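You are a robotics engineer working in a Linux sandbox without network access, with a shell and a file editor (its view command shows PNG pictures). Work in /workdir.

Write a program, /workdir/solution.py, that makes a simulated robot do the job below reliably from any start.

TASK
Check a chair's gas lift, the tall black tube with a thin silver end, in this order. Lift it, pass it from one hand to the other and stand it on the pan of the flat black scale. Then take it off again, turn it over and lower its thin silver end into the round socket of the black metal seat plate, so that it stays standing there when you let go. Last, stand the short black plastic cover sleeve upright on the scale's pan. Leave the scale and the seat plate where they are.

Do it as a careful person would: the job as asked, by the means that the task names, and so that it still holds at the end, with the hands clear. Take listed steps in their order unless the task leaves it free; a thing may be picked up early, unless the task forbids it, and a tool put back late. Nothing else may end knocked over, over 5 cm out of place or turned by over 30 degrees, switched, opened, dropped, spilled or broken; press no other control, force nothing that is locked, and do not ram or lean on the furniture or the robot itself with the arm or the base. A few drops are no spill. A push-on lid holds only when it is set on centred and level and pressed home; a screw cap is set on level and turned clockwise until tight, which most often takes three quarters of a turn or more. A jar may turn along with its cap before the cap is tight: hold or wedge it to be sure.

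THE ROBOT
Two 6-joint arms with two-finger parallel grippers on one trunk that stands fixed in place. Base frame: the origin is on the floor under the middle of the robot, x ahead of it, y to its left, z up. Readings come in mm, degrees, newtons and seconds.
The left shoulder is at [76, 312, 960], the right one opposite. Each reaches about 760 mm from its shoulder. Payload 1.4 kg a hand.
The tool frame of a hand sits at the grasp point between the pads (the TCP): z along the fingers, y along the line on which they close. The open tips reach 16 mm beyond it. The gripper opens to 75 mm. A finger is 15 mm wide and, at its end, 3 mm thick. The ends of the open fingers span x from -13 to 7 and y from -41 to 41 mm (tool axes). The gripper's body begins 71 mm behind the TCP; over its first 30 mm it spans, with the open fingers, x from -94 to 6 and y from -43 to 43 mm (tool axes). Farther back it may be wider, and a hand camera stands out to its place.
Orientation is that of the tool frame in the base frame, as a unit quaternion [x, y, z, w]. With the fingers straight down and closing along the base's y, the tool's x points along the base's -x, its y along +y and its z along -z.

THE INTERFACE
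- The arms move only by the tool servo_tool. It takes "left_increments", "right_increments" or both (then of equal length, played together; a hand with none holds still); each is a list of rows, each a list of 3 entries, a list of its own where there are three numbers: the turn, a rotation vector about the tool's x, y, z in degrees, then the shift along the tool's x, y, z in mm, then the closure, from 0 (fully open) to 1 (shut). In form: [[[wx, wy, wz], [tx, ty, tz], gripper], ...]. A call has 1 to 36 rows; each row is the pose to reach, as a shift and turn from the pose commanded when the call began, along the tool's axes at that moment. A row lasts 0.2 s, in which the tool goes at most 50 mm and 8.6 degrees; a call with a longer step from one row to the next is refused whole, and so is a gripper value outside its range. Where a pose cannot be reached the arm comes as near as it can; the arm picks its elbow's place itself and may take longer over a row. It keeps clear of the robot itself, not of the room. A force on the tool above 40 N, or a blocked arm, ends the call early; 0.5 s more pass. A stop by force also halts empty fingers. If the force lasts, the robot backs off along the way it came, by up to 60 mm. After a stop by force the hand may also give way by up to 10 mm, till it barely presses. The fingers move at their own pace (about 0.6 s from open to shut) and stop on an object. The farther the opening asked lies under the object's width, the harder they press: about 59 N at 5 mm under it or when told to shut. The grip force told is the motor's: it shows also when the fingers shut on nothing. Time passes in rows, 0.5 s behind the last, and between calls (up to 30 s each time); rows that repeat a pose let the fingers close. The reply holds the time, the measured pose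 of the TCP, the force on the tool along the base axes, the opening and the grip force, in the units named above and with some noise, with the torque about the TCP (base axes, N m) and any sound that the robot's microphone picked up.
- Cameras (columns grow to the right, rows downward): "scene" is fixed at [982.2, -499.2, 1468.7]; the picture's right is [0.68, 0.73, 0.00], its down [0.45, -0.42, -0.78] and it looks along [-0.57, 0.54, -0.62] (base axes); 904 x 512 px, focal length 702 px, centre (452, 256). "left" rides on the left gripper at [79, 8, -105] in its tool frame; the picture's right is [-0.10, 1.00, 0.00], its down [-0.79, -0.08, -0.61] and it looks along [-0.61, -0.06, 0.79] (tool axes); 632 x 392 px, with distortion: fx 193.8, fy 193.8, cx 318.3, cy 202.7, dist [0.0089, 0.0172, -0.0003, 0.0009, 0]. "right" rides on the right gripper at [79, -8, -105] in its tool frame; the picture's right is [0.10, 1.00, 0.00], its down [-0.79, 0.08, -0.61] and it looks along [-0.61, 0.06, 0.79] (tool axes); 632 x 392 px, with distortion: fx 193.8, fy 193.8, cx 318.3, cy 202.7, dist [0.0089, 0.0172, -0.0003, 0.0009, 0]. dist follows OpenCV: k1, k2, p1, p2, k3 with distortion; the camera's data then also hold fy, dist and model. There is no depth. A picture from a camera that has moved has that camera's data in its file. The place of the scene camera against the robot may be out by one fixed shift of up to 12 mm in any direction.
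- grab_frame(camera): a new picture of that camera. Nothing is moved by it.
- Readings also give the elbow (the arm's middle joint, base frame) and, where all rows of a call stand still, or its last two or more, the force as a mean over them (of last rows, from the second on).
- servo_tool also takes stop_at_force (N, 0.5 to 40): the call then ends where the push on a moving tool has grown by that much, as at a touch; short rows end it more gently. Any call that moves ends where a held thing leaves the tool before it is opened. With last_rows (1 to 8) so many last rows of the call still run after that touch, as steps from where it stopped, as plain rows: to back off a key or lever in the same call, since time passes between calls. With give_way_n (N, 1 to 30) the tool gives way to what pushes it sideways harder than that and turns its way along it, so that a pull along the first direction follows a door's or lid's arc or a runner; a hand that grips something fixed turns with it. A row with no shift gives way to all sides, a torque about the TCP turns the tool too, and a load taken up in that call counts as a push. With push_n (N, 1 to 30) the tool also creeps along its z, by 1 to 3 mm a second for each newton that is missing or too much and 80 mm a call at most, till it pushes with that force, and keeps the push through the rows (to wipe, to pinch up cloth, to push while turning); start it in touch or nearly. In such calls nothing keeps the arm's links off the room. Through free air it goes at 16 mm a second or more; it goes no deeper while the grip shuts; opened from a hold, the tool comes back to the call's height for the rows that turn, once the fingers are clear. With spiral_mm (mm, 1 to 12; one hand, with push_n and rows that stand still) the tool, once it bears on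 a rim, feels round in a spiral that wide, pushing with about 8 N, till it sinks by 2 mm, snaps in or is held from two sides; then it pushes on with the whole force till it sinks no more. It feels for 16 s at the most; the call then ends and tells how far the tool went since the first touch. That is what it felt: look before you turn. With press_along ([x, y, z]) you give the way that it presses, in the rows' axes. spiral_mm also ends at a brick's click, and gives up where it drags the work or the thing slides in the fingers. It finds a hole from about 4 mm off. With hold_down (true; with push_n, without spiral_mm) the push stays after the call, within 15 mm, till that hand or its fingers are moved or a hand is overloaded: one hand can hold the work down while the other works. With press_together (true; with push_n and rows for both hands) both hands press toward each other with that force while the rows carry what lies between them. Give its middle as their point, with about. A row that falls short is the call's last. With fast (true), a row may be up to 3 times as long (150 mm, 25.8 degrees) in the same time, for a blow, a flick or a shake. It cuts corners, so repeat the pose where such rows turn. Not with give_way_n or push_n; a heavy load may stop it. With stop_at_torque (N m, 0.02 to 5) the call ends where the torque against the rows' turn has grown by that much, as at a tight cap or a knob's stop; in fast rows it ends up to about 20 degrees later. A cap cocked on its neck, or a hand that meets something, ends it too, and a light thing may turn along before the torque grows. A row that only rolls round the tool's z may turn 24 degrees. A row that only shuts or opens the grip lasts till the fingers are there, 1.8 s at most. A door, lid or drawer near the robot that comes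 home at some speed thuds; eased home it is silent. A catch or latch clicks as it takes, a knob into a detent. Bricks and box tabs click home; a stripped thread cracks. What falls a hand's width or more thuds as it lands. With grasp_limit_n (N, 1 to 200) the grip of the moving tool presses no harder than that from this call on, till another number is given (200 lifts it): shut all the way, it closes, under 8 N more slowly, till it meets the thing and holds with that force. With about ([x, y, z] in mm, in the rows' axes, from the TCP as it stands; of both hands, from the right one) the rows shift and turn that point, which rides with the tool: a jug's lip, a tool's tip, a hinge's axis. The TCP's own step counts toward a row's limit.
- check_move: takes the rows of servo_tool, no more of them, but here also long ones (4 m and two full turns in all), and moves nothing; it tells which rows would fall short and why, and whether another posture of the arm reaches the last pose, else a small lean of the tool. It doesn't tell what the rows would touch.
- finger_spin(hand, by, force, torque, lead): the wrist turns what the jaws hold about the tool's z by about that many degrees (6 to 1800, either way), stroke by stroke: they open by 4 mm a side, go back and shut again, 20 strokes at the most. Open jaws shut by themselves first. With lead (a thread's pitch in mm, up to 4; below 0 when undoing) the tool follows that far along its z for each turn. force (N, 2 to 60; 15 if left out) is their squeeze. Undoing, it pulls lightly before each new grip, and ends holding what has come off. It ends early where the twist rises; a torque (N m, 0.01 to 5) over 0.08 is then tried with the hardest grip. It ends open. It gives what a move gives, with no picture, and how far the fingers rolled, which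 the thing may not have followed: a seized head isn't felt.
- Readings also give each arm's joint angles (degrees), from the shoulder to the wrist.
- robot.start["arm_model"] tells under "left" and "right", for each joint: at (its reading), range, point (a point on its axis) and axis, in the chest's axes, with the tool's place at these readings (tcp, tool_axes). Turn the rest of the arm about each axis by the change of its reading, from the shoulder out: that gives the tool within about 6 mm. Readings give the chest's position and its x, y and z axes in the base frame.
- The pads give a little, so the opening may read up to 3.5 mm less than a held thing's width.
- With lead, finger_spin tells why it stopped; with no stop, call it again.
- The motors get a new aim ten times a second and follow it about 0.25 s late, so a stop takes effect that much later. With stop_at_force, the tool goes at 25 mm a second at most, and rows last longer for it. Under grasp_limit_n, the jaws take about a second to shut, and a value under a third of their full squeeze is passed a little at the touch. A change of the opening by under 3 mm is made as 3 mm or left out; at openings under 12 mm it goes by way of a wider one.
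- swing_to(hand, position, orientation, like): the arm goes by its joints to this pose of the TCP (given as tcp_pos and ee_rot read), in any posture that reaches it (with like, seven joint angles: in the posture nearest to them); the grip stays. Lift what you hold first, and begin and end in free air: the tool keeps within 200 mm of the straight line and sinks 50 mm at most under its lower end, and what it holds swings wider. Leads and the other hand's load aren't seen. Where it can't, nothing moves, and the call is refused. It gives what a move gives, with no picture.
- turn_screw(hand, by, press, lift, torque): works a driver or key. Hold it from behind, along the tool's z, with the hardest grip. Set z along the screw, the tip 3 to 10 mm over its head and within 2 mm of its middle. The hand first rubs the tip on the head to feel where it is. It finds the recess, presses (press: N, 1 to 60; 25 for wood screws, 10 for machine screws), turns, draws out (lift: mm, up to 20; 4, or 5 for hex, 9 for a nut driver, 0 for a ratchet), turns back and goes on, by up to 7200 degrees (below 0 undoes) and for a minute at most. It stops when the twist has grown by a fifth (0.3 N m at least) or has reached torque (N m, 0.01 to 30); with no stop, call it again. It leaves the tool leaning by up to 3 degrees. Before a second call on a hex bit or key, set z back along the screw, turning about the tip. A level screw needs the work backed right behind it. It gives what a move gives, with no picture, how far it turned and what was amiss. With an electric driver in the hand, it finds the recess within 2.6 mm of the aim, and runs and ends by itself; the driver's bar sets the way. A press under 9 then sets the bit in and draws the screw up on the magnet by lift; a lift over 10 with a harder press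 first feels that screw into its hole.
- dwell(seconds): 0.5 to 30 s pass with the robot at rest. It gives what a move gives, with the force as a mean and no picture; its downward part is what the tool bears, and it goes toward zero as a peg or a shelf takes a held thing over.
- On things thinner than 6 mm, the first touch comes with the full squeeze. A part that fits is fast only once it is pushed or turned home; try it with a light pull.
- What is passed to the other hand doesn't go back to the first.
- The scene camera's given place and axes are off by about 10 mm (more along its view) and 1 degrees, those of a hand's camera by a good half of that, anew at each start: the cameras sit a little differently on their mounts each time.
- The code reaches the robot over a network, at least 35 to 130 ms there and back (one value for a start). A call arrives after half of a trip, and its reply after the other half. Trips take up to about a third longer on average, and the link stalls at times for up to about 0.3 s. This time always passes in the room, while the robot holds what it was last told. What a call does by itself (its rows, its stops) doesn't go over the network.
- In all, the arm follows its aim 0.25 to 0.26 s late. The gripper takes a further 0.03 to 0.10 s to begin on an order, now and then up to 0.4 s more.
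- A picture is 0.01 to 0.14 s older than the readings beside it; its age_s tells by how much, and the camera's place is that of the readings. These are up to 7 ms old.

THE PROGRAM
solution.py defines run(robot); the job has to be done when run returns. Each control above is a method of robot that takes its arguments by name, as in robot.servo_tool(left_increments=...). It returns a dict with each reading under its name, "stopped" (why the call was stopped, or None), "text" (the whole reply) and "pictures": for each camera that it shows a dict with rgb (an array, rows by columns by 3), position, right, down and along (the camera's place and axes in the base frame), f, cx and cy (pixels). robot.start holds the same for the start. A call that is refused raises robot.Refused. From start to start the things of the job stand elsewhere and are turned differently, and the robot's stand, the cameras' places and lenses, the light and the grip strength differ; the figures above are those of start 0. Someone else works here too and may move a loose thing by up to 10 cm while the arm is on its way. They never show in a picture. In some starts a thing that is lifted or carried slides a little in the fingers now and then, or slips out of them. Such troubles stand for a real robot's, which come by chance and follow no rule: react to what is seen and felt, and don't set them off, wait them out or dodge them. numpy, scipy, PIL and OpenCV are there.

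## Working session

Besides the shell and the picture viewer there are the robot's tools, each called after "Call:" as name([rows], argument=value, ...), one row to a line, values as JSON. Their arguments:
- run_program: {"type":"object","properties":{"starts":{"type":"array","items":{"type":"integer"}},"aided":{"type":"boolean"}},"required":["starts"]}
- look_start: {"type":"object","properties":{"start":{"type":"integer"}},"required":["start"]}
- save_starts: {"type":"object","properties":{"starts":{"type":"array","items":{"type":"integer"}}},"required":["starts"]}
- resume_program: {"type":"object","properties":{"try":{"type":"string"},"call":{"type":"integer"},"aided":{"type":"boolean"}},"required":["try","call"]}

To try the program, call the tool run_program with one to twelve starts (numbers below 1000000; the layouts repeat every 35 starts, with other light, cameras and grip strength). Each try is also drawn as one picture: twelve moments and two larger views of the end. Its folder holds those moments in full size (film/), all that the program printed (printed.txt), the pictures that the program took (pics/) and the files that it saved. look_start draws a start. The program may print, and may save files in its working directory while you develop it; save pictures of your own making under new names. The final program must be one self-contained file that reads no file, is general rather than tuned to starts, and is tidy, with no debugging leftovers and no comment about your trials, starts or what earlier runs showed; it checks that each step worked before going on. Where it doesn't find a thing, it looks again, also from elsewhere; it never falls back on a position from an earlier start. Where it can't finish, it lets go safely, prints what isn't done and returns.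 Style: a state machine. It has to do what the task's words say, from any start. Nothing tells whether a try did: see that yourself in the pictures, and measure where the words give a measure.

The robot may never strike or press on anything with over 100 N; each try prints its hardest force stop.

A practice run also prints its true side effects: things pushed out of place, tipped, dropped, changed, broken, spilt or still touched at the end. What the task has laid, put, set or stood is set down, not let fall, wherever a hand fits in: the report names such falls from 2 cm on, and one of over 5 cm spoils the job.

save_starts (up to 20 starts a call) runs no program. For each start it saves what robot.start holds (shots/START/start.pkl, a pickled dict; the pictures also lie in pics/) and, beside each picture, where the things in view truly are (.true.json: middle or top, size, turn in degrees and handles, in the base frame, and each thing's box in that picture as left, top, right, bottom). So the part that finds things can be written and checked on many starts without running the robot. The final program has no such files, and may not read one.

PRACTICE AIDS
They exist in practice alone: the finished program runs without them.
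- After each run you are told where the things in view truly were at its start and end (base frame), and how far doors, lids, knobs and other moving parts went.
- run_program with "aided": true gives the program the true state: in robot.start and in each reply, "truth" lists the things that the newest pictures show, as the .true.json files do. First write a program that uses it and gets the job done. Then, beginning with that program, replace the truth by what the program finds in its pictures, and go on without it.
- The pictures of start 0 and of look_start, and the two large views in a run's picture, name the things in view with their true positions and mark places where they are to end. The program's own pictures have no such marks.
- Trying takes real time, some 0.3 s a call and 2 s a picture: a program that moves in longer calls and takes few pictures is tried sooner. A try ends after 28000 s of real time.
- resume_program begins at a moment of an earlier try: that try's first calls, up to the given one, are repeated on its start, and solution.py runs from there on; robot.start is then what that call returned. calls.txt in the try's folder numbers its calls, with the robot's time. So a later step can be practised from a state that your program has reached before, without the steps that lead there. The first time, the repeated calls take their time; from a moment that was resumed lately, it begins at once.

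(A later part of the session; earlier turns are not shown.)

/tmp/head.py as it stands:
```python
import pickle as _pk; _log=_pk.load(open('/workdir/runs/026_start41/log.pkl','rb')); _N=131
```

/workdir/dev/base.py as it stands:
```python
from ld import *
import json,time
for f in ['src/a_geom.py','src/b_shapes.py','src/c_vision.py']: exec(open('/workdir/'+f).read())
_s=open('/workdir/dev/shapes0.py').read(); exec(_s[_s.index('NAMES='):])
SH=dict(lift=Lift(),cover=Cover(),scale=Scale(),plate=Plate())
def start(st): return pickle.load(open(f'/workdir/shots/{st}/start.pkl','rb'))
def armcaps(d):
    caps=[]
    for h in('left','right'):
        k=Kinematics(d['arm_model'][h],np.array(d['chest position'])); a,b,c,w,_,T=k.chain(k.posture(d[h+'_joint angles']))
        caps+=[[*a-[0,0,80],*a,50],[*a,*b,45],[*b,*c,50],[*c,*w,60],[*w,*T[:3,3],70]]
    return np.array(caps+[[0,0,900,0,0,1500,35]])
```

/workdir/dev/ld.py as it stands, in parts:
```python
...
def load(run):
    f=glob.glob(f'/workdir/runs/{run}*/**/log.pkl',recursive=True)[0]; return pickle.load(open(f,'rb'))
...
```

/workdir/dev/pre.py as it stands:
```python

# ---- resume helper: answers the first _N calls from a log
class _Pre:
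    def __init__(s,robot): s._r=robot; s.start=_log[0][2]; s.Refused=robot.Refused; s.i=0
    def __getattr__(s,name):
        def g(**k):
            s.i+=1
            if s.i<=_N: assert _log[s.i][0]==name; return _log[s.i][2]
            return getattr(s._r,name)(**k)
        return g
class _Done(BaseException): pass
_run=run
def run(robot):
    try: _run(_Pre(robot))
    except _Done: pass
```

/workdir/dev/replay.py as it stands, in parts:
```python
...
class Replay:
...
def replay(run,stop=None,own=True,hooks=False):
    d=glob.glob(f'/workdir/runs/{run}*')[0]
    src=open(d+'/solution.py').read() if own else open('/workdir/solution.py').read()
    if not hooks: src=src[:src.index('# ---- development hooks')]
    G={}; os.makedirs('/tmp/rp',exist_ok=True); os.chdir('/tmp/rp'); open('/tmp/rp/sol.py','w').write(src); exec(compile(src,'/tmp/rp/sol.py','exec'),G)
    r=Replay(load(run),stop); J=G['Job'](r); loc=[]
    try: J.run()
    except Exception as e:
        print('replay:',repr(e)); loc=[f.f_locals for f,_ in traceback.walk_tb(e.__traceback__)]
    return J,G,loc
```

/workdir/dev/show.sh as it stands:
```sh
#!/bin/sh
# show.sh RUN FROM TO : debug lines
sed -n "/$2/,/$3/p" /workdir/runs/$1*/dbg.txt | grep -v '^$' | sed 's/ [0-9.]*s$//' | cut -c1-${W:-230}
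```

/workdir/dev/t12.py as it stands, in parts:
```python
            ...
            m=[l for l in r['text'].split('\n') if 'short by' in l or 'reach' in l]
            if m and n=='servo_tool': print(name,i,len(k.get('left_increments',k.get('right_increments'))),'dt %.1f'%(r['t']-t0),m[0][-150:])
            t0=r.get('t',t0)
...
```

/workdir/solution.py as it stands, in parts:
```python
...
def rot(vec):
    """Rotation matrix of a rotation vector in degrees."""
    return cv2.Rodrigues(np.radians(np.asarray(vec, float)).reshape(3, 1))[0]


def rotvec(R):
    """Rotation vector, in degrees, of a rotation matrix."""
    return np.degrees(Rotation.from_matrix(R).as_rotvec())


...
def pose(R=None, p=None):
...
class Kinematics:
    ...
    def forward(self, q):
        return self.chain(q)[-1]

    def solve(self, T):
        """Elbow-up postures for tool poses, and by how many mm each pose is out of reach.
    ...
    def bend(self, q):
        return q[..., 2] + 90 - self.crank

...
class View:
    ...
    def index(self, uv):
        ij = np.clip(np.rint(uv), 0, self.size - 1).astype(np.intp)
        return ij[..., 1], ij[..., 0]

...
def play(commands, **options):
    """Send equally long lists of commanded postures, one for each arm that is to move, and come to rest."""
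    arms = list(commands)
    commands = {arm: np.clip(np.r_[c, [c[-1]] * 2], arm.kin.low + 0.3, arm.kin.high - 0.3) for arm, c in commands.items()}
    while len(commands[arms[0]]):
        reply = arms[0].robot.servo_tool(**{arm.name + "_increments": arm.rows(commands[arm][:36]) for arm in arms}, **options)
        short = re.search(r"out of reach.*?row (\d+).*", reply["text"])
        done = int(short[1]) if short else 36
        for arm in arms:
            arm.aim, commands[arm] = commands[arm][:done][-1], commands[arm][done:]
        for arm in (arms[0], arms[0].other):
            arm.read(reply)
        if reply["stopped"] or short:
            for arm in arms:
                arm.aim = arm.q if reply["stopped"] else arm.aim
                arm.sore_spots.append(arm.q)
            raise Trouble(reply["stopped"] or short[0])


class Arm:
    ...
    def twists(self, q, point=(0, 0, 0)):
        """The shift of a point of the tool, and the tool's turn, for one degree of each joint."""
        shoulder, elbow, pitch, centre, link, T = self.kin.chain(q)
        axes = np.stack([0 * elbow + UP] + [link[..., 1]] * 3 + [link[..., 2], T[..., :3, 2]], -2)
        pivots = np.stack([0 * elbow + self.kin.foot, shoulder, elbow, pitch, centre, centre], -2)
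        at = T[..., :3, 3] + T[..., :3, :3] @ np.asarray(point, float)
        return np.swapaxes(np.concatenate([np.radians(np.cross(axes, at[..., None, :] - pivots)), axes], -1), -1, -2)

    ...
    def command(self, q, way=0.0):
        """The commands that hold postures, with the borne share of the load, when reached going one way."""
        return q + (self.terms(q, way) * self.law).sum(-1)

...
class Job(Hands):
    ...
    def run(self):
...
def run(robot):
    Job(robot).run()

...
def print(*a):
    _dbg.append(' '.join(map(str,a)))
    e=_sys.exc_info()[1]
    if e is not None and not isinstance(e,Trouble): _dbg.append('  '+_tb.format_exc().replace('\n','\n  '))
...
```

```bash
cd /workdir; W=200 sh dev/show.sh 027_start41 'STATE drag_lift' 'STATE take_cover' | cut -c1-200
```

```text
STATE drag_lift 131 t 232.7
  hold left -inf None
  hold right -19.1 [-11.0 -0.0 230.0] dip 25
  132 grip r 0.41333333333333333 43.8
  133 go r 1 [-11, 55, -20, 7, -27, 94] [2.4 2.0 4.3][-0.0 -0.7 0.5]
  L135 sr se:95/- sc:96/- co:99/- ga:-/66 | [723.5 -586.5 739.8] t90.0 err [-0.5 -0.5 -0.2] 90
  136 go r 1 [-11, 61, -18, -2, -26, 93] [-3.4 1.8 -5.7][0.2 0.9 0.3]
  L138 sr se:95/- sc:96/- co:99/- ga:90/58 | [723.4 -586.1 739.8] t90.0 err [-0.6 -0.1 -0.2] 90
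  139 line r [-0.9 0.2 -0.2][-0.0 0.1 -0.1]
  L141 sr se:95/- sc:96/- co:99/- ga:88/76 | [723.6 -586.2 739.8] t90.0 err [-0.4 -0.2 -0.2] 90
  142 line r [0.7 0.3 -0.3][0.1 -0.1 0.1]
  L144 sr se:95/- sc:96/- co:99/- ga:-/75 | [723.5 -586.2 739.8] t90.0 err [-0.5 -0.2 -0.2] 90
  145 grip r 1.0 27.4
  148 line r [14.3 -4.9 10.9][-3.2 -2.5 1.5]
  150 grip r 0.0 75.0
  151 line r [-1.7 1.9 -2.8][0.3 0.7 0.0]
  L153 sr se:95/63 sc:96/- co:99/- ga:-/90 | [593.9 -565.3 739.8] t90.0 err [-1.1 -1.3 -0.2] 90
STATE take_lift 153 t 309.3
  hold right -inf None
  hold right -13.5 [-9.0 0.0 128.0] dip 18
  155 go r 1 [-18, 61, -45, 57, -16, -97] [-0.2 -0.3 -2.6][-0.1 0.2 -0.2]
  L157 sr se:96/88 sc:96/- co:99/- ga:82/74 | [594.5 -564.6 739.8] t90.0 err [-0.5 -0.6 -0.2] 90
  158 go r 1 [-18, 62, -36, 46, -17, -97] [2.1 0.2 2.0][0.3 -0.3 0.2]
  L160 sr se:96/89 sc:96/- co:99/- ga:91/67 | [594.5 -564.2 739.8] t90.0 err [-0.5 -0.2 -0.2] 90
  161 line r [3.2 -1.4 5.2][-0.4 -0.9 -0.1]
  L163 sr se:96/79 sc:96/- co:99/- ga:-/59 | [594.4 -564.6 739.8] t90.0 err [-0.6 -0.6 -0.2] 90
  164 line r [1.0 -1.0 0.8][-0.2 -0.4 -0.2]
  L166 sr se:96/88 sc:96/- co:99/- ga:-/64 | [594.5 -564.7 739.8] t90.0 err [-0.5 -0.7 -0.2] 90
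  167 grip r 1.0 49.8
  169 line r [2.0 -0.8 6.0][-0.3 -0.8 -0.1]
  L171 sr se:96/85 sc:96/- co:99/- ga:-/86 | [598.3 -566.0 797.4] t91.2 err [-0.7 -1.0 2.4] 90 s129 dip18 dep-8
STATE lay_down 171 t 340.6
  174 go r 2 [-56, 62, -33, 55, 21, 65] [-3.3 3.0 -3.9][0.8 0.7 0.0]
  L176 sr se:95/- sc:96/- co:99/- ga:88/91 | [416.1 -660.1 785.0] t84.9 err [1.1 0.9 0.0] 85 s131 dip23 dep-10
  177 line r [-0.1 -0.6 1.8][-0.2 0.3 -0.1]
  L179 sr se:95/- sc:96/- co:99/- ga:86/90 | [417.0 -662.4 756.2] t89.2 err [1.0 1.6 0.2] 89 s131 dip23 dep-10
  180 line r [3.3 -3.3 9.1][-0.3 -1.1 0.1]
  L183 sr se:94/- sc:96/- co:99/- ga:81/88 | [420.4 -665.4 739.4] t89.8 err [1.4 0.6 -0.6] 90 s132 dip23 dep-10
  184 grip r 0.0 74.6
  185 line r [0.9 -1.3 -3.0][-0.2 -0.0 0.2]
  L187 sr se:94/- sc:96/- co:99/- ga:70/83 | [421.1 -666.6 739.8] t90.0 err [3.1 -0.6 -0.2] 90
STATE take_lift 187 t 380.3
  hold right -2.0 [-2.0 -0.0 112.0] dip -18
  189 go r 2 [-30, 57, -27, 57, -18, -88] [0.1 -1.6 -4.2][0.0 -0.1 -0.1]
  L191 sr se:94/- sc:96/- co:99/- ga:73/63 | [421.1 -666.7 739.8] t90.0 err [3.1 -0.7 -0.2] 90
  192 line r [0.1 1.3 0.4][0.1 0.1 0.2]
  L194 sr se:94/- sc:96/- co:99/- ga:84/59 | [420.9 -667.2 739.8] t90.0 err [2.9 -1.2 -0.2] 90
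  195 line r [0.4 -1.0 1.5][-0.2 -0.2 0.2]
  L197 sr se:94/- sc:96/- co:99/- ga:-/75 | [421.0 -667.0 739.8] t90.0 err [3.0 -1.0 -0.2] 90
  198 grip r 1.0 49.3
  200 line r [3.8 -2.2 0.8][-0.3 -0.5 -0.1]
  L202 sr se:95/- sc:96/- co:99/- ga:90/88 | [422.4 -667.8 789.5] t90.2 err [0.4 0.2 0.5] 90 s113 dip-18 dep-4
STATE fetch_cover 202 t 407.5
  hold left -24.6 [-15.0 0.0 60.0] dip 21
  hold right -42.0 [-26.0 0.0 64.5] dip 18
  204 go r 3 [26, 56, -33, -23, 1, 1] [-2.4 2.0 -6.5][-0.4 0.5 0.6]
  205 go l 1 [-26, 26, 11, 10, 3, -3] [0.1 3.0 -4.6][0.6 0.8 -0.1]
  L208 srl se:92/-/97 sc:96/-/97 co:99/-/96 ga:90/83/87 | [727.2 24.2 965.9] t168.2 err [-0.8 0.2 -0.1] 168 s114 dip-17 dep-2 tip [324.0 312.2 108.9]
  209 line r [-0.7 -1.8 2.3][0.1 -0.2 -0.4] tip [332.5 322.5 97.5]
  L212 srl se:95/-/97 sc:96/-/97 co:99/-/95 ga:89/83/87 | [728.7 29.4 952.2] t164.7 err [-0.3 -0.6 0.2] 165 s114 dip-17 dep-3 tip [332.7 322.3 97.3]
  213 line r [-0.0 1.6 1.4][-0.0 -0.1 0.0] tip [332.6 325.9 58.4]
  L216 slr se:94/97/- sc:96/97/- co:99/95/- ga:90/90/83 | [729.4 32.6 913.3] t165.0 err [-0.6 -0.4 0.3] 165 s114 dip-17 dep-2 tip [332.6 325.7 58.2]
  217 go l 1 [42, -15, 0, 85, 0, 0] [3.0 0.9 3.1][0.7 -0.9 -0.1]
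  218 line r [1.3 -0.4 6.5][0.4 -0.3 -0.2] tip [277.2 387.3 63.8]
  219 line r [0.6 -0.9 -2.5][-0.0 -0.2 -0.2] tip [283.0 378.4 54.7]
Trouble in fetch_cover: stopped in row 21 (right hand): the arm was blocked; the commanded pose is now the measured one
STATE recover 220 t 469.9
  find cover sleeve 0.89 [716.0 104.0 715.0][0.0 0.0 1.0]
  L225 slr se:95/-/- sc:96/-/- co:97/99/- ga:91/-/78 | [669.3 84.3 944.0] t169.3 err [-0.7 -1.7 -1.0] 169 s115 dip-17 dep-2 tip [263.5 371.7 86.5]
Trouble in recover: the cover sleeve has been moved
STATE recover 225 t 474.2
Trouble in recover: stopped in row 17 (right hand): the arm was blocked; the commanded pose is now the measured one
STATE recover 228 t 484.6
  L233 slr se:97/-/- sc:96/-/- co:98/99/- ga:83/-/80 | [658.0 76.2 1016.6] t162.8 err [-1.0 -0.8 -0.4] 163 s115 dip-16 dep-2 tip [265.8 372.1 163.1]
STATE check_load 233 t 488.9
  L236 slr se:97/-/- sc:96/-/- co:98/99/- ga:83/-/80 | [657.9 76.4 1016.8] t162.8 err [-0.1 -0.6 -0.2] 163 s115 dip-16 dep-2 tip [265.8 372.3 163.3]
STATE fetch_cover 236 t 488.9
  hold left -5.4 [3.0 0.0 51.0] dip 26
  hold right -26.9 [-15.0 0.0 64.5] dip 18
STATE insert 236 t 488.9
  238 go r 1 [-14, -21, 53, -15, 42, -13] [8.5 -2.8 -4.4][10.8 -14.2 -2.4]
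  240 go l 1 [-56, 40, -43, 52, -8, 7] [3.2 0.9 -0.3][-0.3 -0.4 0.1]
  L243 srl se:96/-/94 sc:96/-/- co:98/-/- ga:78/91/73 | [445.5 -274.1 972.0] t162.4 err [0.5 -0.1 -2.0] 162 s115 dip-16 dep-1 tip [51.2 27.6 118.8]
Trouble in insert: out of reach, approached as far as the arm can: row 6 (row 6: joint 4 at its end (1 is at the shoulder); short by 4.0 mm and 3.0 degrees)
STATE recover 244 t 515.4
Trouble in recover: out of reach, approached as far as the arm can: row 2 (row 2: joint 4 at its end (1 is at the shoulder); short by 5.0 mm and 4.0 degrees)
STATE recover 246 t 518.3
Trouble in recover: out of reach, approached as far as the arm can: row 3 (row 3: joint 4 at its end (1 is at the shoulder); short by 3.0 mm and 4.0 degrees)
STATE recover 248 t 521.5
Trouble in recover: out of reach, approached as far as the arm can: row 4 (row 4: joint 4 at its end (1 is at the shoulder); short by 3.0 mm and 3.0 degrees)
STATE recover 250 t 524.8
Trouble in recover: out of reach, approached as far as the arm can: row 8 (row 8: joint 4 at its end (1 is at the shoulder); short by 3.0 mm and 2.0 degrees)
STATE recover 252 t 528.9
  L257 slr se:97/93/- sc:96/-/- co:98/-/- ga:86/72/85 | [454.7 -269.1 996.7] t155.6 err [-0.3 0.9 -0.3] 156 s112 dip-16 dep-1 tip [74.8 39.4 149.6]
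STATE check_load 257 t 533.2
  L260 slr se:97/94/- sc:96/-/- co:98/-/- ga:87/74/86 | [454.7 -269.1 996.7] t155.7 err [-0.3 0.9 -0.3] 156 s112 dip-16 dep-1 tip [74.8 39.3 149.6]
STATE fetch_cover 260 t 533.2
  hold left -5.2 [-4.0 0.0 51.0] dip 26
  hold right -28.4 [-15.0 0.0 64.5] dip 18
STATE insert 260 t 533.2
  261 go r 2 [-13, -20, 54, -17, 42, -12] [-6.0 4.4 4.6][1.5 0.1 -1.3]
  262 go l 1 [-62, 29, -10, 25, 23, -20] [-1.0 1.9 -2.5][0.3 0.3 -0.8]
  L265 srl se:95/-/94 sc:96/-/- co:98/95/94 ga:84/77/75 | [422.2 -273.6 975.9] t178.7 err [0.2 -0.6 -0.1] 179 s110 dip-16 dep1 tip [-8.6 6.1 116.0]
  L274 slr se:97/94/- sc:96/-/- co:98/94/90 ga:81/84/74 | [432.6 -268.4 922.3] t177.2 err [-0.4 -0.4 0.3] 177 s105 dip-14 dep1 tip [9.3 8.9 62.5]
  L283 slr se:96/94/- sc:96/-/- co:98/94/90 ga:80/83/77 | [430.3 -267.9 922.4] t177.4 err [0.3 0.1 0.4] 178 s105 dip-14 dep1 tip [6.1 10.5 62.5]
  reconsidered
  L292 slr se:97/93/- sc:96/-/- co:98/94/71 ga:83/83/84 | [431.9 -269.5 922.1] t177.7 err [-0.1 0.5 0.1] 178 s102 dip-12 dep2 tip [7.3 7.1 62.3]
  L301 slr se:97/93/- sc:96/-/- co:97/93/- ga:79/80/76 | [432.6 -265.8 923.3] t177.7 err [-0.4 0.2 1.3] 178 s98 dip-10 dep2 tip [8.0 10.6 63.4]
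  L310 slr se:97/94/- sc:96/-/- co:98/93/- ga:78/82/67 | [430.1 -268.0 922.6] t177.5 err [0.1 -0.0 0.6] 177 s94 dip-8 dep3 tip [5.8 8.2 62.8]
  L319 slr se:97/93/- sc:96/-/- co:98/91/- ga:79/85/70 | [432.3 -269.3 922.5] t177.6 err [0.3 0.7 0.5] 177 s93 dip-7 dep3 tip [7.7 8.2 62.6]
  L328 slr se:97/92/- sc:96/-/- co:98/94/- ga:82/85/69 | [429.3 -266.2 922.6] t177.5 err [0.3 -0.2 0.6] 177 s93 dip-7 dep3 tip [4.9 11.6 62.7]
  L337 slr se:97/95/- sc:96/-/- co:98/94/- ga:82/76/78 | [429.6 -272.2 922.2] t177.4 err [-0.4 0.8 0.2] 177 s93 dip-6 dep4 tip [5.6 5.6 62.4]
  L346 slr se:97/94/- sc:96/-/- co:98/-/- ga:79/86/78 | [432.4 -266.3 922.5] t177.4 err [0.4 -0.3 0.5] 177 s93 dip-6 dep3 tip [8.4 11.1 62.7]
  L355 slr se:97/93/- sc:96/-/- co:98/-/- ga:81/83/70 | [428.3 -267.6 922.6] t177.4 err [-0.7 0.4 0.6] 177 s91 dip-5 dep4 tip [4.3 9.4 62.8]
  L364 slr se:97/94/- sc:96/-/- co:98/-/- ga:81/74/79 | [431.1 -271.6 922.3] t177.3 err [0.1 0.4 0.3] 177 s89 dip-4 dep5 tip [7.4 5.1 62.4]
  L373 slr se:97/94/- sc:96/-/- co:98/-/- ga:82/85/86 | [431.4 -266.3 922.7] t177.3 err [-0.6 -0.3 0.7] 177 s88 dip-3 dep5 tip [7.7 11.0 62.8]
  L382 slr se:96/92/- sc:96/-/- co:98/93/- ga:82/81/75 | [427.3 -270.0 922.6] t177.7 err [-0.7 -0.0 0.6] 178 s85 dip-1 dep6 tip [2.7 6.3 62.7]
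  L390 slr se:97/94/- sc:96/-/- co:98/90/- ga:79/80/84 | [430.8 -276.7 921.9] t179.8 err [-0.2 0.3 -0.1] 180 s79 dip-1 dep7 tip [0.4 -0.7 61.9]
  L394 slr se:97/94/- sc:96/-/- co:98/93/- ga:84/85/85 | [431.6 -275.5 921.8] t178.8 err [-0.4 -0.5 -0.2] 179 s79 dip2 dep7 tip [0.9 -1.9 61.9]
  L398 slr se:96/91/- sc:96/-/- co:98/92/- ga:84/72/81 | [428.4 -274.2 927.3] t179.7 err [-0.6 0.8 0.3] 180 s79 dip2 dep7 tip [-2.5 1.7 67.3]
  L402 slr se:97/95/- sc:96/-/- co:98/92/- ga:82/84/83 | [429.8 -275.1 908.8] t179.7 err [-0.2 -0.1 -0.2] 180 s78 dip2 dep7 tip [-0.5 0.4 48.8]
  403 line r [0.4 1.3 3.0][0.1 0.5 -0.3] tip [-1.6 1.6 31.1]
  L408 slr se:97/94/- sc:96/-/- co:98/93/- ga:80/85/78 | [430.2 -275.6 891.5] t179.8 err [-0.8 0.4 0.5] 180 s78 dip3 dep7 tip [-0.8 0.8 31.5]
  409 grip r 0.0 75.0
  410 line r [-2.3 4.9 3.4][0.8 0.5 0.2]
  L412 sr se:97/- sc:96/- co:98/- ga:91/91 | [430.6 -276.5 891.0] t179.9 err [-0.4 -0.5 0.0] 180 tip [0.3 -0.5 31.0]
STATE take_cover 412 t 1017.4
```

```bash
cd /workdir/dev; cat > t23.py <<'EOF'
from replay import *
d='/workdir/runs/027_start41'; src=open(d+'/solution.py').read(); src=src[:src.index('# ---- development hooks')]
G={}; exec(compile(src,'sol','exec'),G); r=Replay(load('027_start41'),275); J=G['Job'](r); a=J.right
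np.set_printoptions(suppress=True,linewidth=200,precision=1)
rd=a.read
def read(reply):
    rd(reply); i=len(r.log)-1
    if i>196 and 'right_increments' in r.log[-1][1]:
        print(i,reply['t'],'q',a.q,'aim-q',a.aim-a.q,'exp',a.command(a.q)-a.q,'F',reply['right_ft_force'],'M',reply['right_wrist_torque'],(reply['stopped'] or '')[:30])
a.read=read
G['print']=lambda *x:None
try: J.run()
except End: pass
print(r.log[220][2]['text'][-700:]); print(a.kin.low,a.kin.high)
EOF
python3 t23.py
```

```text
198 401.6 q [-33.2  63.6 -23.6  46.1 -17.2 -91. ] aim-q [-0.3  0.8 -0.1 -0.2 -0.4 -0. ] exp [-0.1 -0.1 -0.1 -0.3  0.  -0.1] F [0.4, 0.1, 0.6] M [0.07, 0.06, -0.07] 
199 404.0 q [-33.1  63.1 -23.3  45.8 -17.3 -91.1] aim-q [-0.2 -2.9 -2.  -0.4 -5.2  0. ] exp [-0.1 -3.4 -1.7 -0.8 -5.3 -0.1] F [4.1, -1.0, -8.9] M [0.04, -0.08, 0.03] 
200 407.5 q [-33.1  58.4 -26.4  53.1 -17.3 -91. ] aim-q [-0.2 -4.9 -1.1 -0.7 -5.2 -0.1] exp [-0.1 -3.4 -1.8 -0.9 -5.3 -0.1] F [4.1, -1.7, -12.1] M [-0.07, -0.1, 0.04] 
203 421.0 q [  1.5  53.9 -32.1   1.   -3.5 -20.1] aim-q [  0.1  -3.2  -3.4 -11.2  -0.7  -0.7] exp [ -0.1  -5.   -2.4 -10.7  -0.7  -1. ] F [4.7, 0.2, -7.5] M [0.0, 0.16, -0.03] 
204 427.7 q [ 25.9  55.5 -31.9 -23.3   1.5   1.2] aim-q [  0.   -3.8  -3.1 -13.5   0.   -0.2] exp [ -0.1  -5.3  -2.7 -12.9   0.   -0.1] F [-1.6, -1.2, -8.6] M [0.01, 0.1, 0.02] 
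209 440.0 q [ 26.3  57.1 -28.1 -32.1   1.    1.8] aim-q [  0.1  -3.2  -3.6 -13.2  -0.3   0.2] exp [ -0.2  -5.3  -3.3 -12.8  -0.3  -0. ] F [2.3, 1.1, -6.6] M [-0.13, 0.11, 0.05] 
213 445.5 q [ 26.5  61.2 -27.  -37.1   1.3   1.8] aim-q [ -0.1  -3.3  -3.  -13.5   0.3   0.3] exp [ -0.2  -4.9  -3.9 -12.5  -0.1   0. ] F [0.9, 0.9, -6.3] M [-0.06, 0.14, -0.03] 
218 459.8 q [ 35.   56.6 -18.9 -41.   -7.4   2.1] aim-q [  0.1  -5.9  -2.9 -13.6  -0.2   0.1] exp [ -0.2  -4.7  -3.8 -12.4  -0.1   0. ] F [6.2, 4.3, -11.4] M [-0.06, 0.08, 0.04] 
219 464.6 q [ 34.   57.6 -18.9 -41.8  -6.3   1.8] aim-q [ -0.3  -3.4  -4.  -12.9   0.4  -0.2] exp [ -0.1  -4.5  -3.4 -12.8   0.   -0.1] F [-6.3, -3.3, -7.9] M [-0.02, 0.07, -0.04] 
220 469.9 q [ 34.1  52.1 -22.  -25.   -5.7   2. ] aim-q [  0.   -6.6  -5.8 -17.2  -0.1   0. ] exp [ -0.1  -4.6  -3.5 -11.8  -0.   -0.1] F [-11.4, -7.9, -5.2] M [0.13, -0.23, -0.06] stopped in row 21 (right hand)
222 474.2 q [ 34.   51.8 -20.8 -30.1  -5.7   1.8] aim-q [ 0.  -4.3 -4.7 -6.8 -0.   0.1] exp [ -0.1  -4.6  -3.5 -12.1   0.   -0.1] F [5.2, 3.5, -10.4] M [-0.09, 0.11, 0.0] 
227 480.1 q [ 33.9  51.1 -19.5 -35.6  -5.7   1.7] aim-q [-0.1 -4.  -4.8 -6.5  0.   0. ] exp [ -0.1  -4.6  -3.6 -12.3   0.1  -0.1] F [9.3, 6.9, -11.4] M [-0.03, 0.09, -0.03] 
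228 484.6 q [ 34.   48.1 -18.1 -22.   -5.7   1.9] aim-q [ -0.1  -6.2 -11.4 -16.1   0.   -0.2] exp [ -0.1  -4.5  -3.5 -11.5  -0.1  -0.1] F [1.1, 0.6, -8.6] M [0.2, -0.22, -0.04] stopped in row 17 (right hand)
230 488.9 q [ 34.   43.  -15.2 -33.3  -6.    1.5] aim-q [-0.2  0.9 -5.7  1.   0.2  0.3] exp [ -0.1  -4.5  -3.6 -12.4   0.1  -0.1] F [8.9, 6.1, -9.2] M [-0.03, 0.08, 0.03] 
237 501.7 q [-16.4  -9.3  68.4 -65.8  44.6   6.2] aim-q [  2.5 -14.  -17.9  42.3  -0.2 -19. ] exp [-0.1 -2.2 -2.8 -9.8 -0.2  0.1] F [3.8, 1.0, -8.8] M [0.01, 0.15, -0.09] 
238 502.5 q [-16.4  -9.3  68.4 -65.8  44.6   6.2] aim-q [  2.5 -14.  -18.   42.3  -0.1 -19. ] exp [-0.1 -2.2 -2.8 -9.8 -0.2  0.1] F [4.2, 0.9, -8.4] M [-0.01, 0.1, -0.13] 
244 515.4 q [-16.3  -4.3  68.8 -76.1  43.4   9.8] aim-q [  1.5 -14.7 -12.5  32.6   0.9 -15.3] exp [ -0.1  -2.2  -2.7 -10.   -0.8   0. ] F [-0.2, 0.1, -7.9] M [0.01, 0.04, -0.04] 
246 518.3 q [-16.2  -3.9  68.8 -76.9  43.3   9.8] aim-q [  1.  -11.6  -9.7  21.3   0.5 -10.9] exp [ -0.1  -2.2  -2.7 -10.   -0.8   0. ] F [-1.8, 0.4, -7.6] M [-0.03, 0.06, -0.02] 
248 521.5 q [-15.9  -3.9  68.8 -77.1  42.1  10.3] aim-q [ 0.2 -7.5 -6.7  8.1  1.1 -6.7] exp [ -0.1  -2.2  -2.7 -10.1  -0.9   0.1] F [-0.9, -1.0, -8.0] M [-0.07, 0.07, 0.0] 
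250 524.8 q [-15.1  -4.5  68.7 -76.7  40.7  10.4] aim-q [-0.7 -3.9 -4.4 -2.7  1.4 -3. ] exp [ -0.1  -2.3  -2.7 -10.2  -0.9   0.1] F [4.1, -2.4, -15.7] M [-0.02, -0.13, -0.05] 
252 528.9 q [-14.5  -6.1  69.4 -77.2  39.2  11.3] aim-q [-0.8 -0.7 -3.4 -9.7  0.6 -0.9] exp [ -0.1  -2.2  -2.8 -10.4  -1.    0.1] F [2.7, -0.9, -7.8] M [-0.02, 0.1, -0.02] 
254 533.2 q [-13.5  -8.   70.  -76.6  37.4  11.9] aim-q [ -1.   -0.3  -3.3 -11.    0.8  -0.5] exp [ -0.1  -2.2  -2.8 -10.5  -1.    0.1] F [3.9, -1.4, -10.1] M [-0.03, 0.04, -0.01] 
261 544.0 q [-12.5 -22.7  55.1 -16.7  40.2  -9.3] aim-q [-0.7  1.1 -3.8 -8.4  3.2 -3. ] exp [-0.1 -2.1 -3.1 -9.2  1.9  0. ] F [-1.1, -0.7, -6.6] M [0.0, 0.01, -0.01] 
266 554.5 q [-11.5 -16.1  62.4 -31.8  39.5  -9. ] aim-q [-1.   0.7 -3.4 -8.8  3.8 -2.2] exp [-0.1 -2.1 -3.  -9.3  1.8 -0. ] F [-1.0, -0.7, -6.0] M [-0.01, 0.07, -0.07] 
267 559.2 q [-11.3 -16.5  62.4 -31.1  39.3  -9.3] aim-q [-1.3  1.2 -3.4 -9.5  4.  -1.9] exp [-0.1 -2.1 -3.  -9.3  1.8 -0. ] F [-1.1, -0.1, -5.7] M [-0.02, 0.07, -0.05] 
268 563.5 q [-11.7 -16.   62.7 -32.2  39.8  -9. ] aim-q [-0.9  0.6 -3.7 -8.4  3.5 -2.2] exp [-0.1 -2.1 -3.  -9.3  1.8 -0. ] F [-0.6, -0.7, -6.0] M [-0.04, 0.05, -0.03] 
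269 568.3 q [-11.5 -16.1  62.6 -31.9  39.5  -9.2] aim-q [-1.1  0.8 -3.6 -8.7  3.8 -2. ] exp [-0.1 -2.1 -3.  -9.3  1.8 -0. ] F [-0.6, -0.4, -6.4] M [-0.07, 0.05, -0.07] 
270 573.0 q [-11.5 -16.   62.5 -31.8  39.7  -9.1] aim-q [-1.   0.6 -3.5 -8.8  3.7 -2.1] exp [-0.1 -2.1 -3.  -9.3  1.8 -0. ] F [-1.0, 0.1, -5.5] M [-0.03, 0.09, -0.02] 
271 578.0 q [-11.5 -12.4  65.6 -42.2  40.4  -8.5] aim-q [-1.1  1.4 -3.1 -6.2  2.9 -2.7] exp [-0.1 -2.2 -2.9 -9.5  1.5 -0.1] F [-1.7, -0.5, -0.5] M [0.0, 0.43, -0.11] 
1.7, -15.2, 0.0, 89.6, 84.4, 90.0, 0.2]
left_elbow: [22.9, 267.0, 1215.2]
right_tcp_pos: [652.4, 82.8, 986.1]
right_ee_rot: [-0.171, 0.717, 0.174, 0.652]
right_ft_force: [-11.4, -7.9, -5.2]
right_mean force: [0.54, 0.21, -13.73]
right_wrist_torque: [0.13, -0.23, -0.06]
right_finger_gap: 49.3
right_gripper_force: 53.9
right_joint angles: [34.1, 52.1, 0.0, 68.0, -25.0, 95.7, 2.0]
right_elbow: [248.9, -171.9, 1122.0]
right joints allow a turn about the tool's z of: [110.0, -120.0]
chest position: [0.1, -0.1, 959.7]
chest axes: [[1.0, 0.0, -0.0001], [0.0, 1.0, 0.0], [0.0001, 0.0, 1.0]]
stops so far: 1
stopped in row 21 (right hand): the arm was blocked; the commanded pose is now the measured one
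[-148.  -88.  -88.  -88.  -88. -118.] [173. 118.  85.  88.  88. 118.]
```

```bash
cd /workdir/dev; cat > t24.py <<'EOF'
from replay import *
np.set_printoptions(suppress=True,linewidth=220,precision=1)
def scan(run,show=()):
    d=f'/workdir/runs/{run}'; src=open(d+'/solution.py').read(); src=src[:src.index('# ---- development hooks')]
    G={}; exec(compile(src,'sol','exec'),G); L=load(run); r=Replay(L); J=G['Job'](r); k=J.right.kin; a=J.right
    # the commanded pose, integrated from the rows
    C=k.forward(a.q); out=[]
    for i,e in enumerate(L[1:],1):
        rows=e[1].get('right_increments')
        if e[0]!='servo_tool' or not rows: continue
        rep=e[2]; a.read(rep); P=[C@pose(rot(w),t) for w,t,_ in rows]; C=P[-1]
        if rep['stopped']:
            print(run,i,rep['stopped'][:60],len(rows),'rows')
            if 'blocked' in rep['stopped']:
                print('  before',prev,'after',k.forward(a.q)[:3,3]); print('  z',np.array([p[2,3] for p in P])); print('  x',np.array([p[0,3] for p in P])); print('  q4',np.array([k.solve(p)[0][3] for p in P]),'q2',k.solve(P[-1])[0][1])
            break
        aim=k.solve(C)[0]; prev=k.forward(a.q)[:3,3]
        tw=a.twists(a.q); F=np.array(rep.get('right_mean force',rep['right_ft_force'])); M=np.array(rep['right_wrist_torque'])
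        tau=np.degrees(tw[:3].T@F)/1000+tw[3:].T@M
        out.append(np.r_[i,np.linalg.norm(C[:3,3]-prev),np.linalg.norm(rotvec(C[:3,:3].T@k.forward(a.q)[:3,:3])),aim-a.q,-np.degrees(tau/a.STIFFNESS),k.bend(a.q)])
    return np.array(out)
for run in ('027_start41','026_start58','023_start70','026_start64'):
    o=scan(run); print(' largest leads',o[np.argsort(-o[:,1])[:4],:3].round().tolist())
    e=o[:,3:9]-o[:,9:15]; print(' slope',(o[:,3:9]*o[:,9:15]).sum(0)/(o[:,9:15]**2).sum(0)*10,'rms',np.sqrt((e**2).mean(0))*10,'max',np.abs(e).max(0)*10,'(tenths)')
EOF
python3 t24.py; grep -l "was blocked" ../runs/*/dbg.txt
```

```text
027_start41 119 stopped in row 16 (right hand): the held thing left the tool 36 rows
 largest leads [[85.0, 120.0, 19.0], [84.0, 98.0, 17.0], [48.0, 98.0, 17.0], [88.0, 97.0, 16.0]]
 slope [ 3.8  8.9  7.8  5.9 10.   3. ] rms [ 2.3  5.4  6.2 38.7  7.1  6.7] max [  5.9  12.9  16.  115.4  16.7  17.1] (tenths)
 largest leads [[281.0, 144.0, 22.0], [265.0, 141.0, 22.0], [279.0, 133.0, 22.0], [270.0, 133.0, 21.0]]
 slope [ 6.9 10.5 10.8 11.6  9.1  5.2] rms [ 1.4  4.3  4.6 34.7  6.3  2.9] max [ 4.1 17.3 16.6 81.  24.2  9.2] (tenths)
 largest leads [[236.0, 158.0, 22.0], [234.0, 150.0, 22.0], [219.0, 148.0, 22.0], [229.0, 136.0, 22.0]]
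 slope [2.7 9.6 8.5 7.4 9.6 2.1] rms [ 3.1  6.2  5.8 41.4  9.4  7.2] max [ 10.3  18.3  16.5 124.2  31.   26.3] (tenths)
 largest leads [[90.0, 122.0, 21.0], [87.0, 107.0, 18.0], [54.0, 97.0, 17.0], [86.0, 92.0, 16.0]]
 slope [6.  9.3 9.2 8.1 8.3 4.7] rms [ 1.9  5.2  5.2 34.5  9.8  4.8] max [  4.8  13.8  15.2 102.4  32.4  17.9] (tenths)
../runs/012_start11/dbg.txt
../runs/015_start27/dbg.txt
../runs/020_start54/dbg.txt
../runs/027_start41/dbg.txt
```

```bash
cd /workdir/dev; cat >> t24.py <<'EOF'
print()
e=o[:,3:9]-o[:,9:15]
for row in o[np.argsort(-np.abs(e[:,3]))[[0,2,4,8,12,16,24]]]: print(row)
print(G['Arm'].STIFFNESS if 'G' in dir() else '')
EOF
python3 t24.py | tail -9; grep -B3 -A3 "was blocked" ../runs/012_start11/dbg.txt ../runs/015_start27/dbg.txt ../runs/020_start54/dbg.txt | cut -c9-200
```

```text
[ 90.  121.7  20.5  -0.7  -2.7  -4.6 -13.    0.6   2.4  -0.5  -3.9  -5.5 -23.3  -1.7   3.5  75.1]
[178.   14.1   2.3  -0.1  -1.4   1.   -1.7  -0.5  -0.4   0.3  -0.4   1.2   5.4   1.5  -0.3  69.2]
[170.    6.9   0.6  -0.3   0.8  -0.4  -0.1   0.3  -0.4   0.   -0.2  -1.3  -6.3   1.5   0.4  58. ]
[167.    6.9   1.   -0.4   0.7  -0.3   0.4   0.8  -0.4   0.1  -0.   -1.1  -5.    1.5   0.2  68.8]
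[151.   71.7  14.9  -0.1  -1.5  -2.1 -11.3   1.4   0.2   0.1  -1.4  -1.4  -7.    1.1  -0.3 140.3]
[118.    5.8   0.7  -0.3   0.6   0.2  -0.3  -0.4  -0.4  -0.   -0.1  -0.6  -4.3  -0.6  -1.3  51.2]
[14.   2.2  0.7  0.2  0.4 -0.   0.3  0.1  0.   0.1 -0.2 -0.6 -2.8  0.4  0.2 67. ]

012_start11/dbg.txt-  L218 sr se:96/- sc:91/- co:99/83 ga:84/- | [730.1 -67.8 746.0] t0.0 err [0.1 -0.8 0.0] 0 0.4s
012_start11/dbg.txt-  219 line r [0.7 -1.3 0.9][0.1 0.0 -0.1]
012_start11/dbg.txt-  L221 sr se:95/- sc:97/- co:96/67 ga:83/- | [730.1 -67.9 746.0] t0.0 err [0.1 -0.9 0.0] 0 0.3s
012_start11/dbg.txt:Trouble in take_cover: stopped in row 9 (right hand): the arm was blocked (forearm on something outside); the commanded pose is now the measured one
012_start11/dbg.txt-STATE recover 222 t 408.2
012_start11/dbg.txt-  224 line r [-0.2 -4.1 -12.0][-0.4 0.9 -0.4]
012_start11/dbg.txt-  L227 slr se:96/-/- sc:-/-/- co:100/-/85 ga:85/-/- | [415.4 -256.9 891.0] t180.0 err [0.4 -0.9 2.0] 180 tip [0.7 -0.3 31.0] 0.6s

015_start27/dbg.txt-  L175 sl se:93/76 sc:91/- ga:74/86 co:98/62 | [465.5 -279.1 891.0] t180.0 err [-0.5 -1.1 2.0] 180 tip [0.3 -1.3 31.0] 0.4s
015_start27/dbg.txt-  176 go l 3 [-29, 49, 37, -75, -2, 0] [-11.2 9.9 5.3][2.1 -1.8 1.7]
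015_start27/dbg.txt-  L178 sl se:92/50 sc:90/74 ga:74/93 co:98/66 | [465.6 -279.3 891.0] t180.0 err [-0.4 -1.3 2.0] 180 tip [0.5 -1.6 31.0] 0.5s
015_start27/dbg.txt:  trouble stopped in row 16 (left hand): the arm was blocked (hand on something outside); the commanded pose is now the measured one
015_start27/dbg.txt-  180 grip l 0.0 75.1
015_start27/dbg.txt-  181 line l [-3.8 -0.3 -7.3][0.2 1.8 -0.4]
015_start27/dbg.txt-  L183 sl se:93/75 sc:90/75 ga:75/89 co:99/79 | [465.7 -279.4 891.0] t180.0 err [-0.3 -1.4 2.0] 180 tip [0.6 -1.7 31.0] 0.4s
015_start27/dbg.txt-  L185 sl se:93/76 sc:91/75 ga:75/94 co:99/78 | [465.7 -279.5 891.0] t180.0 err [-0.3 -1.5 2.0] 180 tip [0.7 -1.7 31.0] 0.5s
015_start27/dbg.txt-TRIAL 77 11 -20 0.0
015_start27/dbg.txt:  trouble stopped in row 31 (left hand): the arm was blocked (hand on something outside); the commanded pose is now the measured one
015_start27/dbg.txt-  187 grip l 0.0 75.1
015_start27/dbg.txt-  188 line l [-0.1 0.0 -3.3][0.4 0.5 -0.1]
015_start27/dbg.txt-  L190 sl se:93/73 sc:90/55 ga:75/53 co:98/75 | [465.8 -279.7 891.0] t180.0 err [-0.2 -1.7 2.0] 180 tip [0.7 -2.0 31.0] 0.5s

015_start27/dbg.txt-TRIAL 77 11 -23 0.0
015_start27/dbg.txt-  193 go l 3 [-30, 48, 39, -76, 0, 0] [0.9 9.1 2.1][1.3 -0.5 1.3]
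015_start27/dbg.txt-  L195 sl se:92/65 sc:89/77 ga:73/91 co:98/73 | [465.8 -280.0 891.0] t180.0 err [-0.2 -2.0 2.0] 180 tip [0.7 -2.3 31.0] 0.5s
015_start27/dbg.txt:  trouble stopped in row 13 (left hand): the arm was blocked (hand on something outside); the commanded pose is now the measured one
015_start27/dbg.txt-  197 grip l 0.0 75.1
015_start27/dbg.txt-  198 line l [-1.8 -6.2 0.2][-0.8 0.2 -0.8]
015_start27/dbg.txt-  L200 sl se:93/73 sc:91/79 ga:73/83 co:98/77 | [465.9 -280.2 891.0] t180.0 err [-0.1 -2.2 2.0] 180 tip [0.8 -2.5 31.0] 0.6s

015_start27/dbg.txt-TRIAL 77 11 -26 0.0
015_start27/dbg.txt-  203 go l 3 [-30, 48, 40, -76, -1, 0] [2.4 5.0 4.3][-0.1 -0.7 0.7]
015_start27/dbg.txt-  L205 sl se:92/63 sc:90/76 ga:73/89 co:98/72 | [465.9 -280.4 891.0] t180.0 err [-0.1 -2.4 2.0] 180 tip [0.8 -2.8 31.0] 0.5s
015_start27/dbg.txt:  trouble stopped in row 11 (left hand): the arm was blocked (hand on something outside); the commanded pose is now the measured one
015_start27/dbg.txt-  207 grip l 0.0 75.1
015_start27/dbg.txt-  208 line l [-2.2 -2.7 -3.6][-0.0 0.6 -0.8]
015_start27/dbg.txt-  L210 sl se:93/73 sc:91/70 ga:73/81 co:99/76 | [466.0 -280.7 891.0] t180.0 err [-0.0 -2.7 2.0] 180 tip [0.9 -3.1 31.0] 0.5s

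015_start27/dbg.txt-  218 line l [-0.4 -1.7 1.5][-0.1 0.1 -0.3]
015_start27/dbg.txt-  L220 sl se:92/65 sc:92/71 ga:71/87 co:99/79 | [466.1 -281.3 891.0] t180.0 err [0.1 -3.3 2.0] 180 tip [1.0 -3.8 31.0] 0.5s
015_start27/dbg.txt-  221 line l [0.6 -0.4 1.3][-0.3 -0.1 -0.1]
015_start27/dbg.txt:  trouble stopped in row 13 (left hand): the arm was blocked (hand on something outside); the commanded pose is now the measured one
015_start27/dbg.txt-  223 grip l 0.0 75.1
015_start27/dbg.txt-  224 line l [1.5 2.3 -1.8][0.3 -0.8 0.4]
015_start27/dbg.txt-  L226 sl se:92/78 sc:90/66 ga:72/91 co:98/82 | [466.1 -281.4 891.0] t180.0 err [0.1 -3.4 2.0] 180 tip [1.0 -3.9 31.0] 0.5s

015_start27/dbg.txt-  232 line l [1.2 -0.5 3.6][-0.3 -0.7 0.2]
015_start27/dbg.txt-  233 line l [0.6 -1.6 1.3][-0.2 0.2 -0.1]
015_start27/dbg.txt-  L235 sl se:92/64 sc:91/73 ga:68/87 co:99/72 | [466.2 -281.9 891.0] t180.0 err [0.2 -3.9 2.0] 180 tip [1.1 -4.3 31.0] 0.5s
015_start27/dbg.txt:  trouble stopped in row 12 (left hand): the arm was blocked (hand on something outside); the commanded pose is now the measured one
015_start27/dbg.txt-  237 grip l 0.0 75.1
015_start27/dbg.txt-  238 line l [0.0 1.0 -2.0][0.2 0.1 0.2]
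015_start27/dbg.txt-  L240 sl se:92/76 sc:90/72 ga:69/94 co:98/83 | [466.1 -281.8 891.0] t180.0 err [0.1 -3.8 2.0] 180 tip [1.1 -4.3 31.0] 0.5s

015_start27/dbg.txt-  L249 sl se:92/63 sc:92/77 ga:69/90 co:99/75 | [466.2 -281.9 891.0] t180.0 err [0.2 -3.9 2.0] 180 tip [1.1 -4.4 31.0] 0.5s
015_start27/dbg.txt-  250 line l [-1.7 0.8 6.7][0.8 1.7 -0.2]
015_start27/dbg.txt-  L252 sl se:93/66 sc:95/74 ga:69/79 co:99/73 | [466.2 -281.9 891.0] t180.0 err [0.2 -3.9 2.0] 180 tip [1.1 -4.4 31.0] 0.5s
015_start27/dbg.txt:  trouble stopped in row 15 (left hand): the arm was blocked (hand on something outside); the commanded pose is now the measured one
015_start27/dbg.txt-  254 grip l 0.0 75.1
015_start27/dbg.txt-  255 line l [-2.1 0.4 -2.6][0.1 0.6 -0.3]
015_start27/dbg.txt-  L257 sl se:92/75 sc:90/76 ga:69/94 co:98/81 | [466.2 -282.0 891.0] t180.0 err [0.2 -4.0 2.0] 180 tip [1.1 -4.5 31.0] 0.5s

015_start27/dbg.txt-  263 line l [2.6 -1.6 5.3][-0.5 -0.6 -0.3]
015_start27/dbg.txt-  264 line l [-0.1 0.4 2.0][0.1 -0.3 0.2]
015_start27/dbg.txt-  L266 sl se:92/60 sc:91/76 ga:68/92 co:99/70 | [466.2 -282.2 891.0] t180.0 err [0.2 -4.2 2.0] 180 tip [1.1 -4.6 31.0] 0.6s
015_start27/dbg.txt:  trouble stopped in row 12 (left hand): the arm was blocked (hand on something outside); the commanded pose is now the measured one
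015_start27/dbg.txt-  268 grip l 0.0 75.1
015_start27/dbg.txt-  269 line l [1.9 -0.7 -1.0][-0.1 -0.4 0.2]
015_start27/dbg.txt-  L271 sl se:92/75 sc:90/78 ga:69/89 co:98/81 | [466.2 -282.2 891.0] t180.0 err [0.2 -4.2 2.0] 180 tip [1.1 -4.7 31.0] 0.5s

020_start54/dbg.txt-  173 line r [3.1 0.9 13.0][0.2 -0.6 0.0]
020_start54/dbg.txt-  174 line r [-3.0 0.1 -8.2][-0.2 0.9 0.1]
020_start54/dbg.txt-  175 grip r 1.0 62.6
020_start54/dbg.txt:Trouble in take_cover: stopped in row 9 (right hand): the arm was blocked (hand on something outside); the commanded pose is now the measured one
020_start54/dbg.txt-STATE recover 176 t 356.9
020_start54/dbg.txt-  179 line r [-0.3 -1.0 -3.1][-0.0 0.3 -0.0]
020_start54/dbg.txt-  L182 slr se:96/-/- sc:96/-/- ga:92/-/- co:94/-/49 | [803.6 -156.4 789.3] t0.2 err [0.6 -2.4 2.3] 0 s38 dip26 dep-21 0.7s
```

```bash
cd /workdir && ls && ls src dev && wc -l src/*.py && cat dev/mk.sh && cat dev/res.sh
```

```text
__pycache__
dev
pics
runs
shots
solution.py
src
src_old
src_v2
src_w6
src_w7
start0
dev:
b_shapes_base.py
base.py
cal1.py
caps.py
ctl.py
ctl2.py
ctl3.py
det1.py
det2.py
e1.py
e1b.py
e2.py
e3.py
efit.py
exp1.py
exp2.py
exp3.py
exp4.py
exp5.py
exp6.py
fake.py
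feas.py
feas2.py
feas3.py
fit1.py
fit2.py
fit3.py
fit4.py
fit5.py
hooks.py
ins1.py
insum.py
kin0.py
ld.py
lead
lead0.py
lead1.py
mk.sh
mock.py
pre.py
rec.py
replay.py
res.sh
rows
rows.py
shape.pkl
shapes0.py
show.sh
sub.py
t1.py
t10.py
t11.py
t12.py
t13.py
t14.py
t15.py
t16.py
t17.py
t18.py
t19.py
t2.py
t20.py
t21.py
t22.py
t23.py
t24.py
t3.py
t4.py
t5.py
t6.py
t7.py
t8.py
t9.py
tools_list.py
top.py

src:
a_geom.py
b_shapes.py
c_vision.py
d_arm.py
e_world.py
f_plan.py
g_hands.py
h_job.py
   173 src/a_geom.py
   210 src/b_shapes.py
   320 src/c_vision.py
   250 src/d_arm.py
   355 src/e_world.py
   175 src/f_plan.py
   222 src/g_hands.py
   457 src/h_job.py
  2162 total
cd /workdir; (cat src/[a-h]_*.py dev/rec.py; sed -n '/^def draw/,$p' dev/shapes0.py; cat dev/hooks.py "$@") > solution.py; python3 -m py_compile solution.py
# res.sh RUN N [extra.py]: dev build that answers the first N calls from a run's log
cd /workdir; echo "import pickle as _pk; _log=_pk.load(open('/workdir/runs/$1/log.pkl','rb')); _N=$2" > /tmp/head.py; sh dev/mk.sh /tmp/head.py dev/pre.py $3
```

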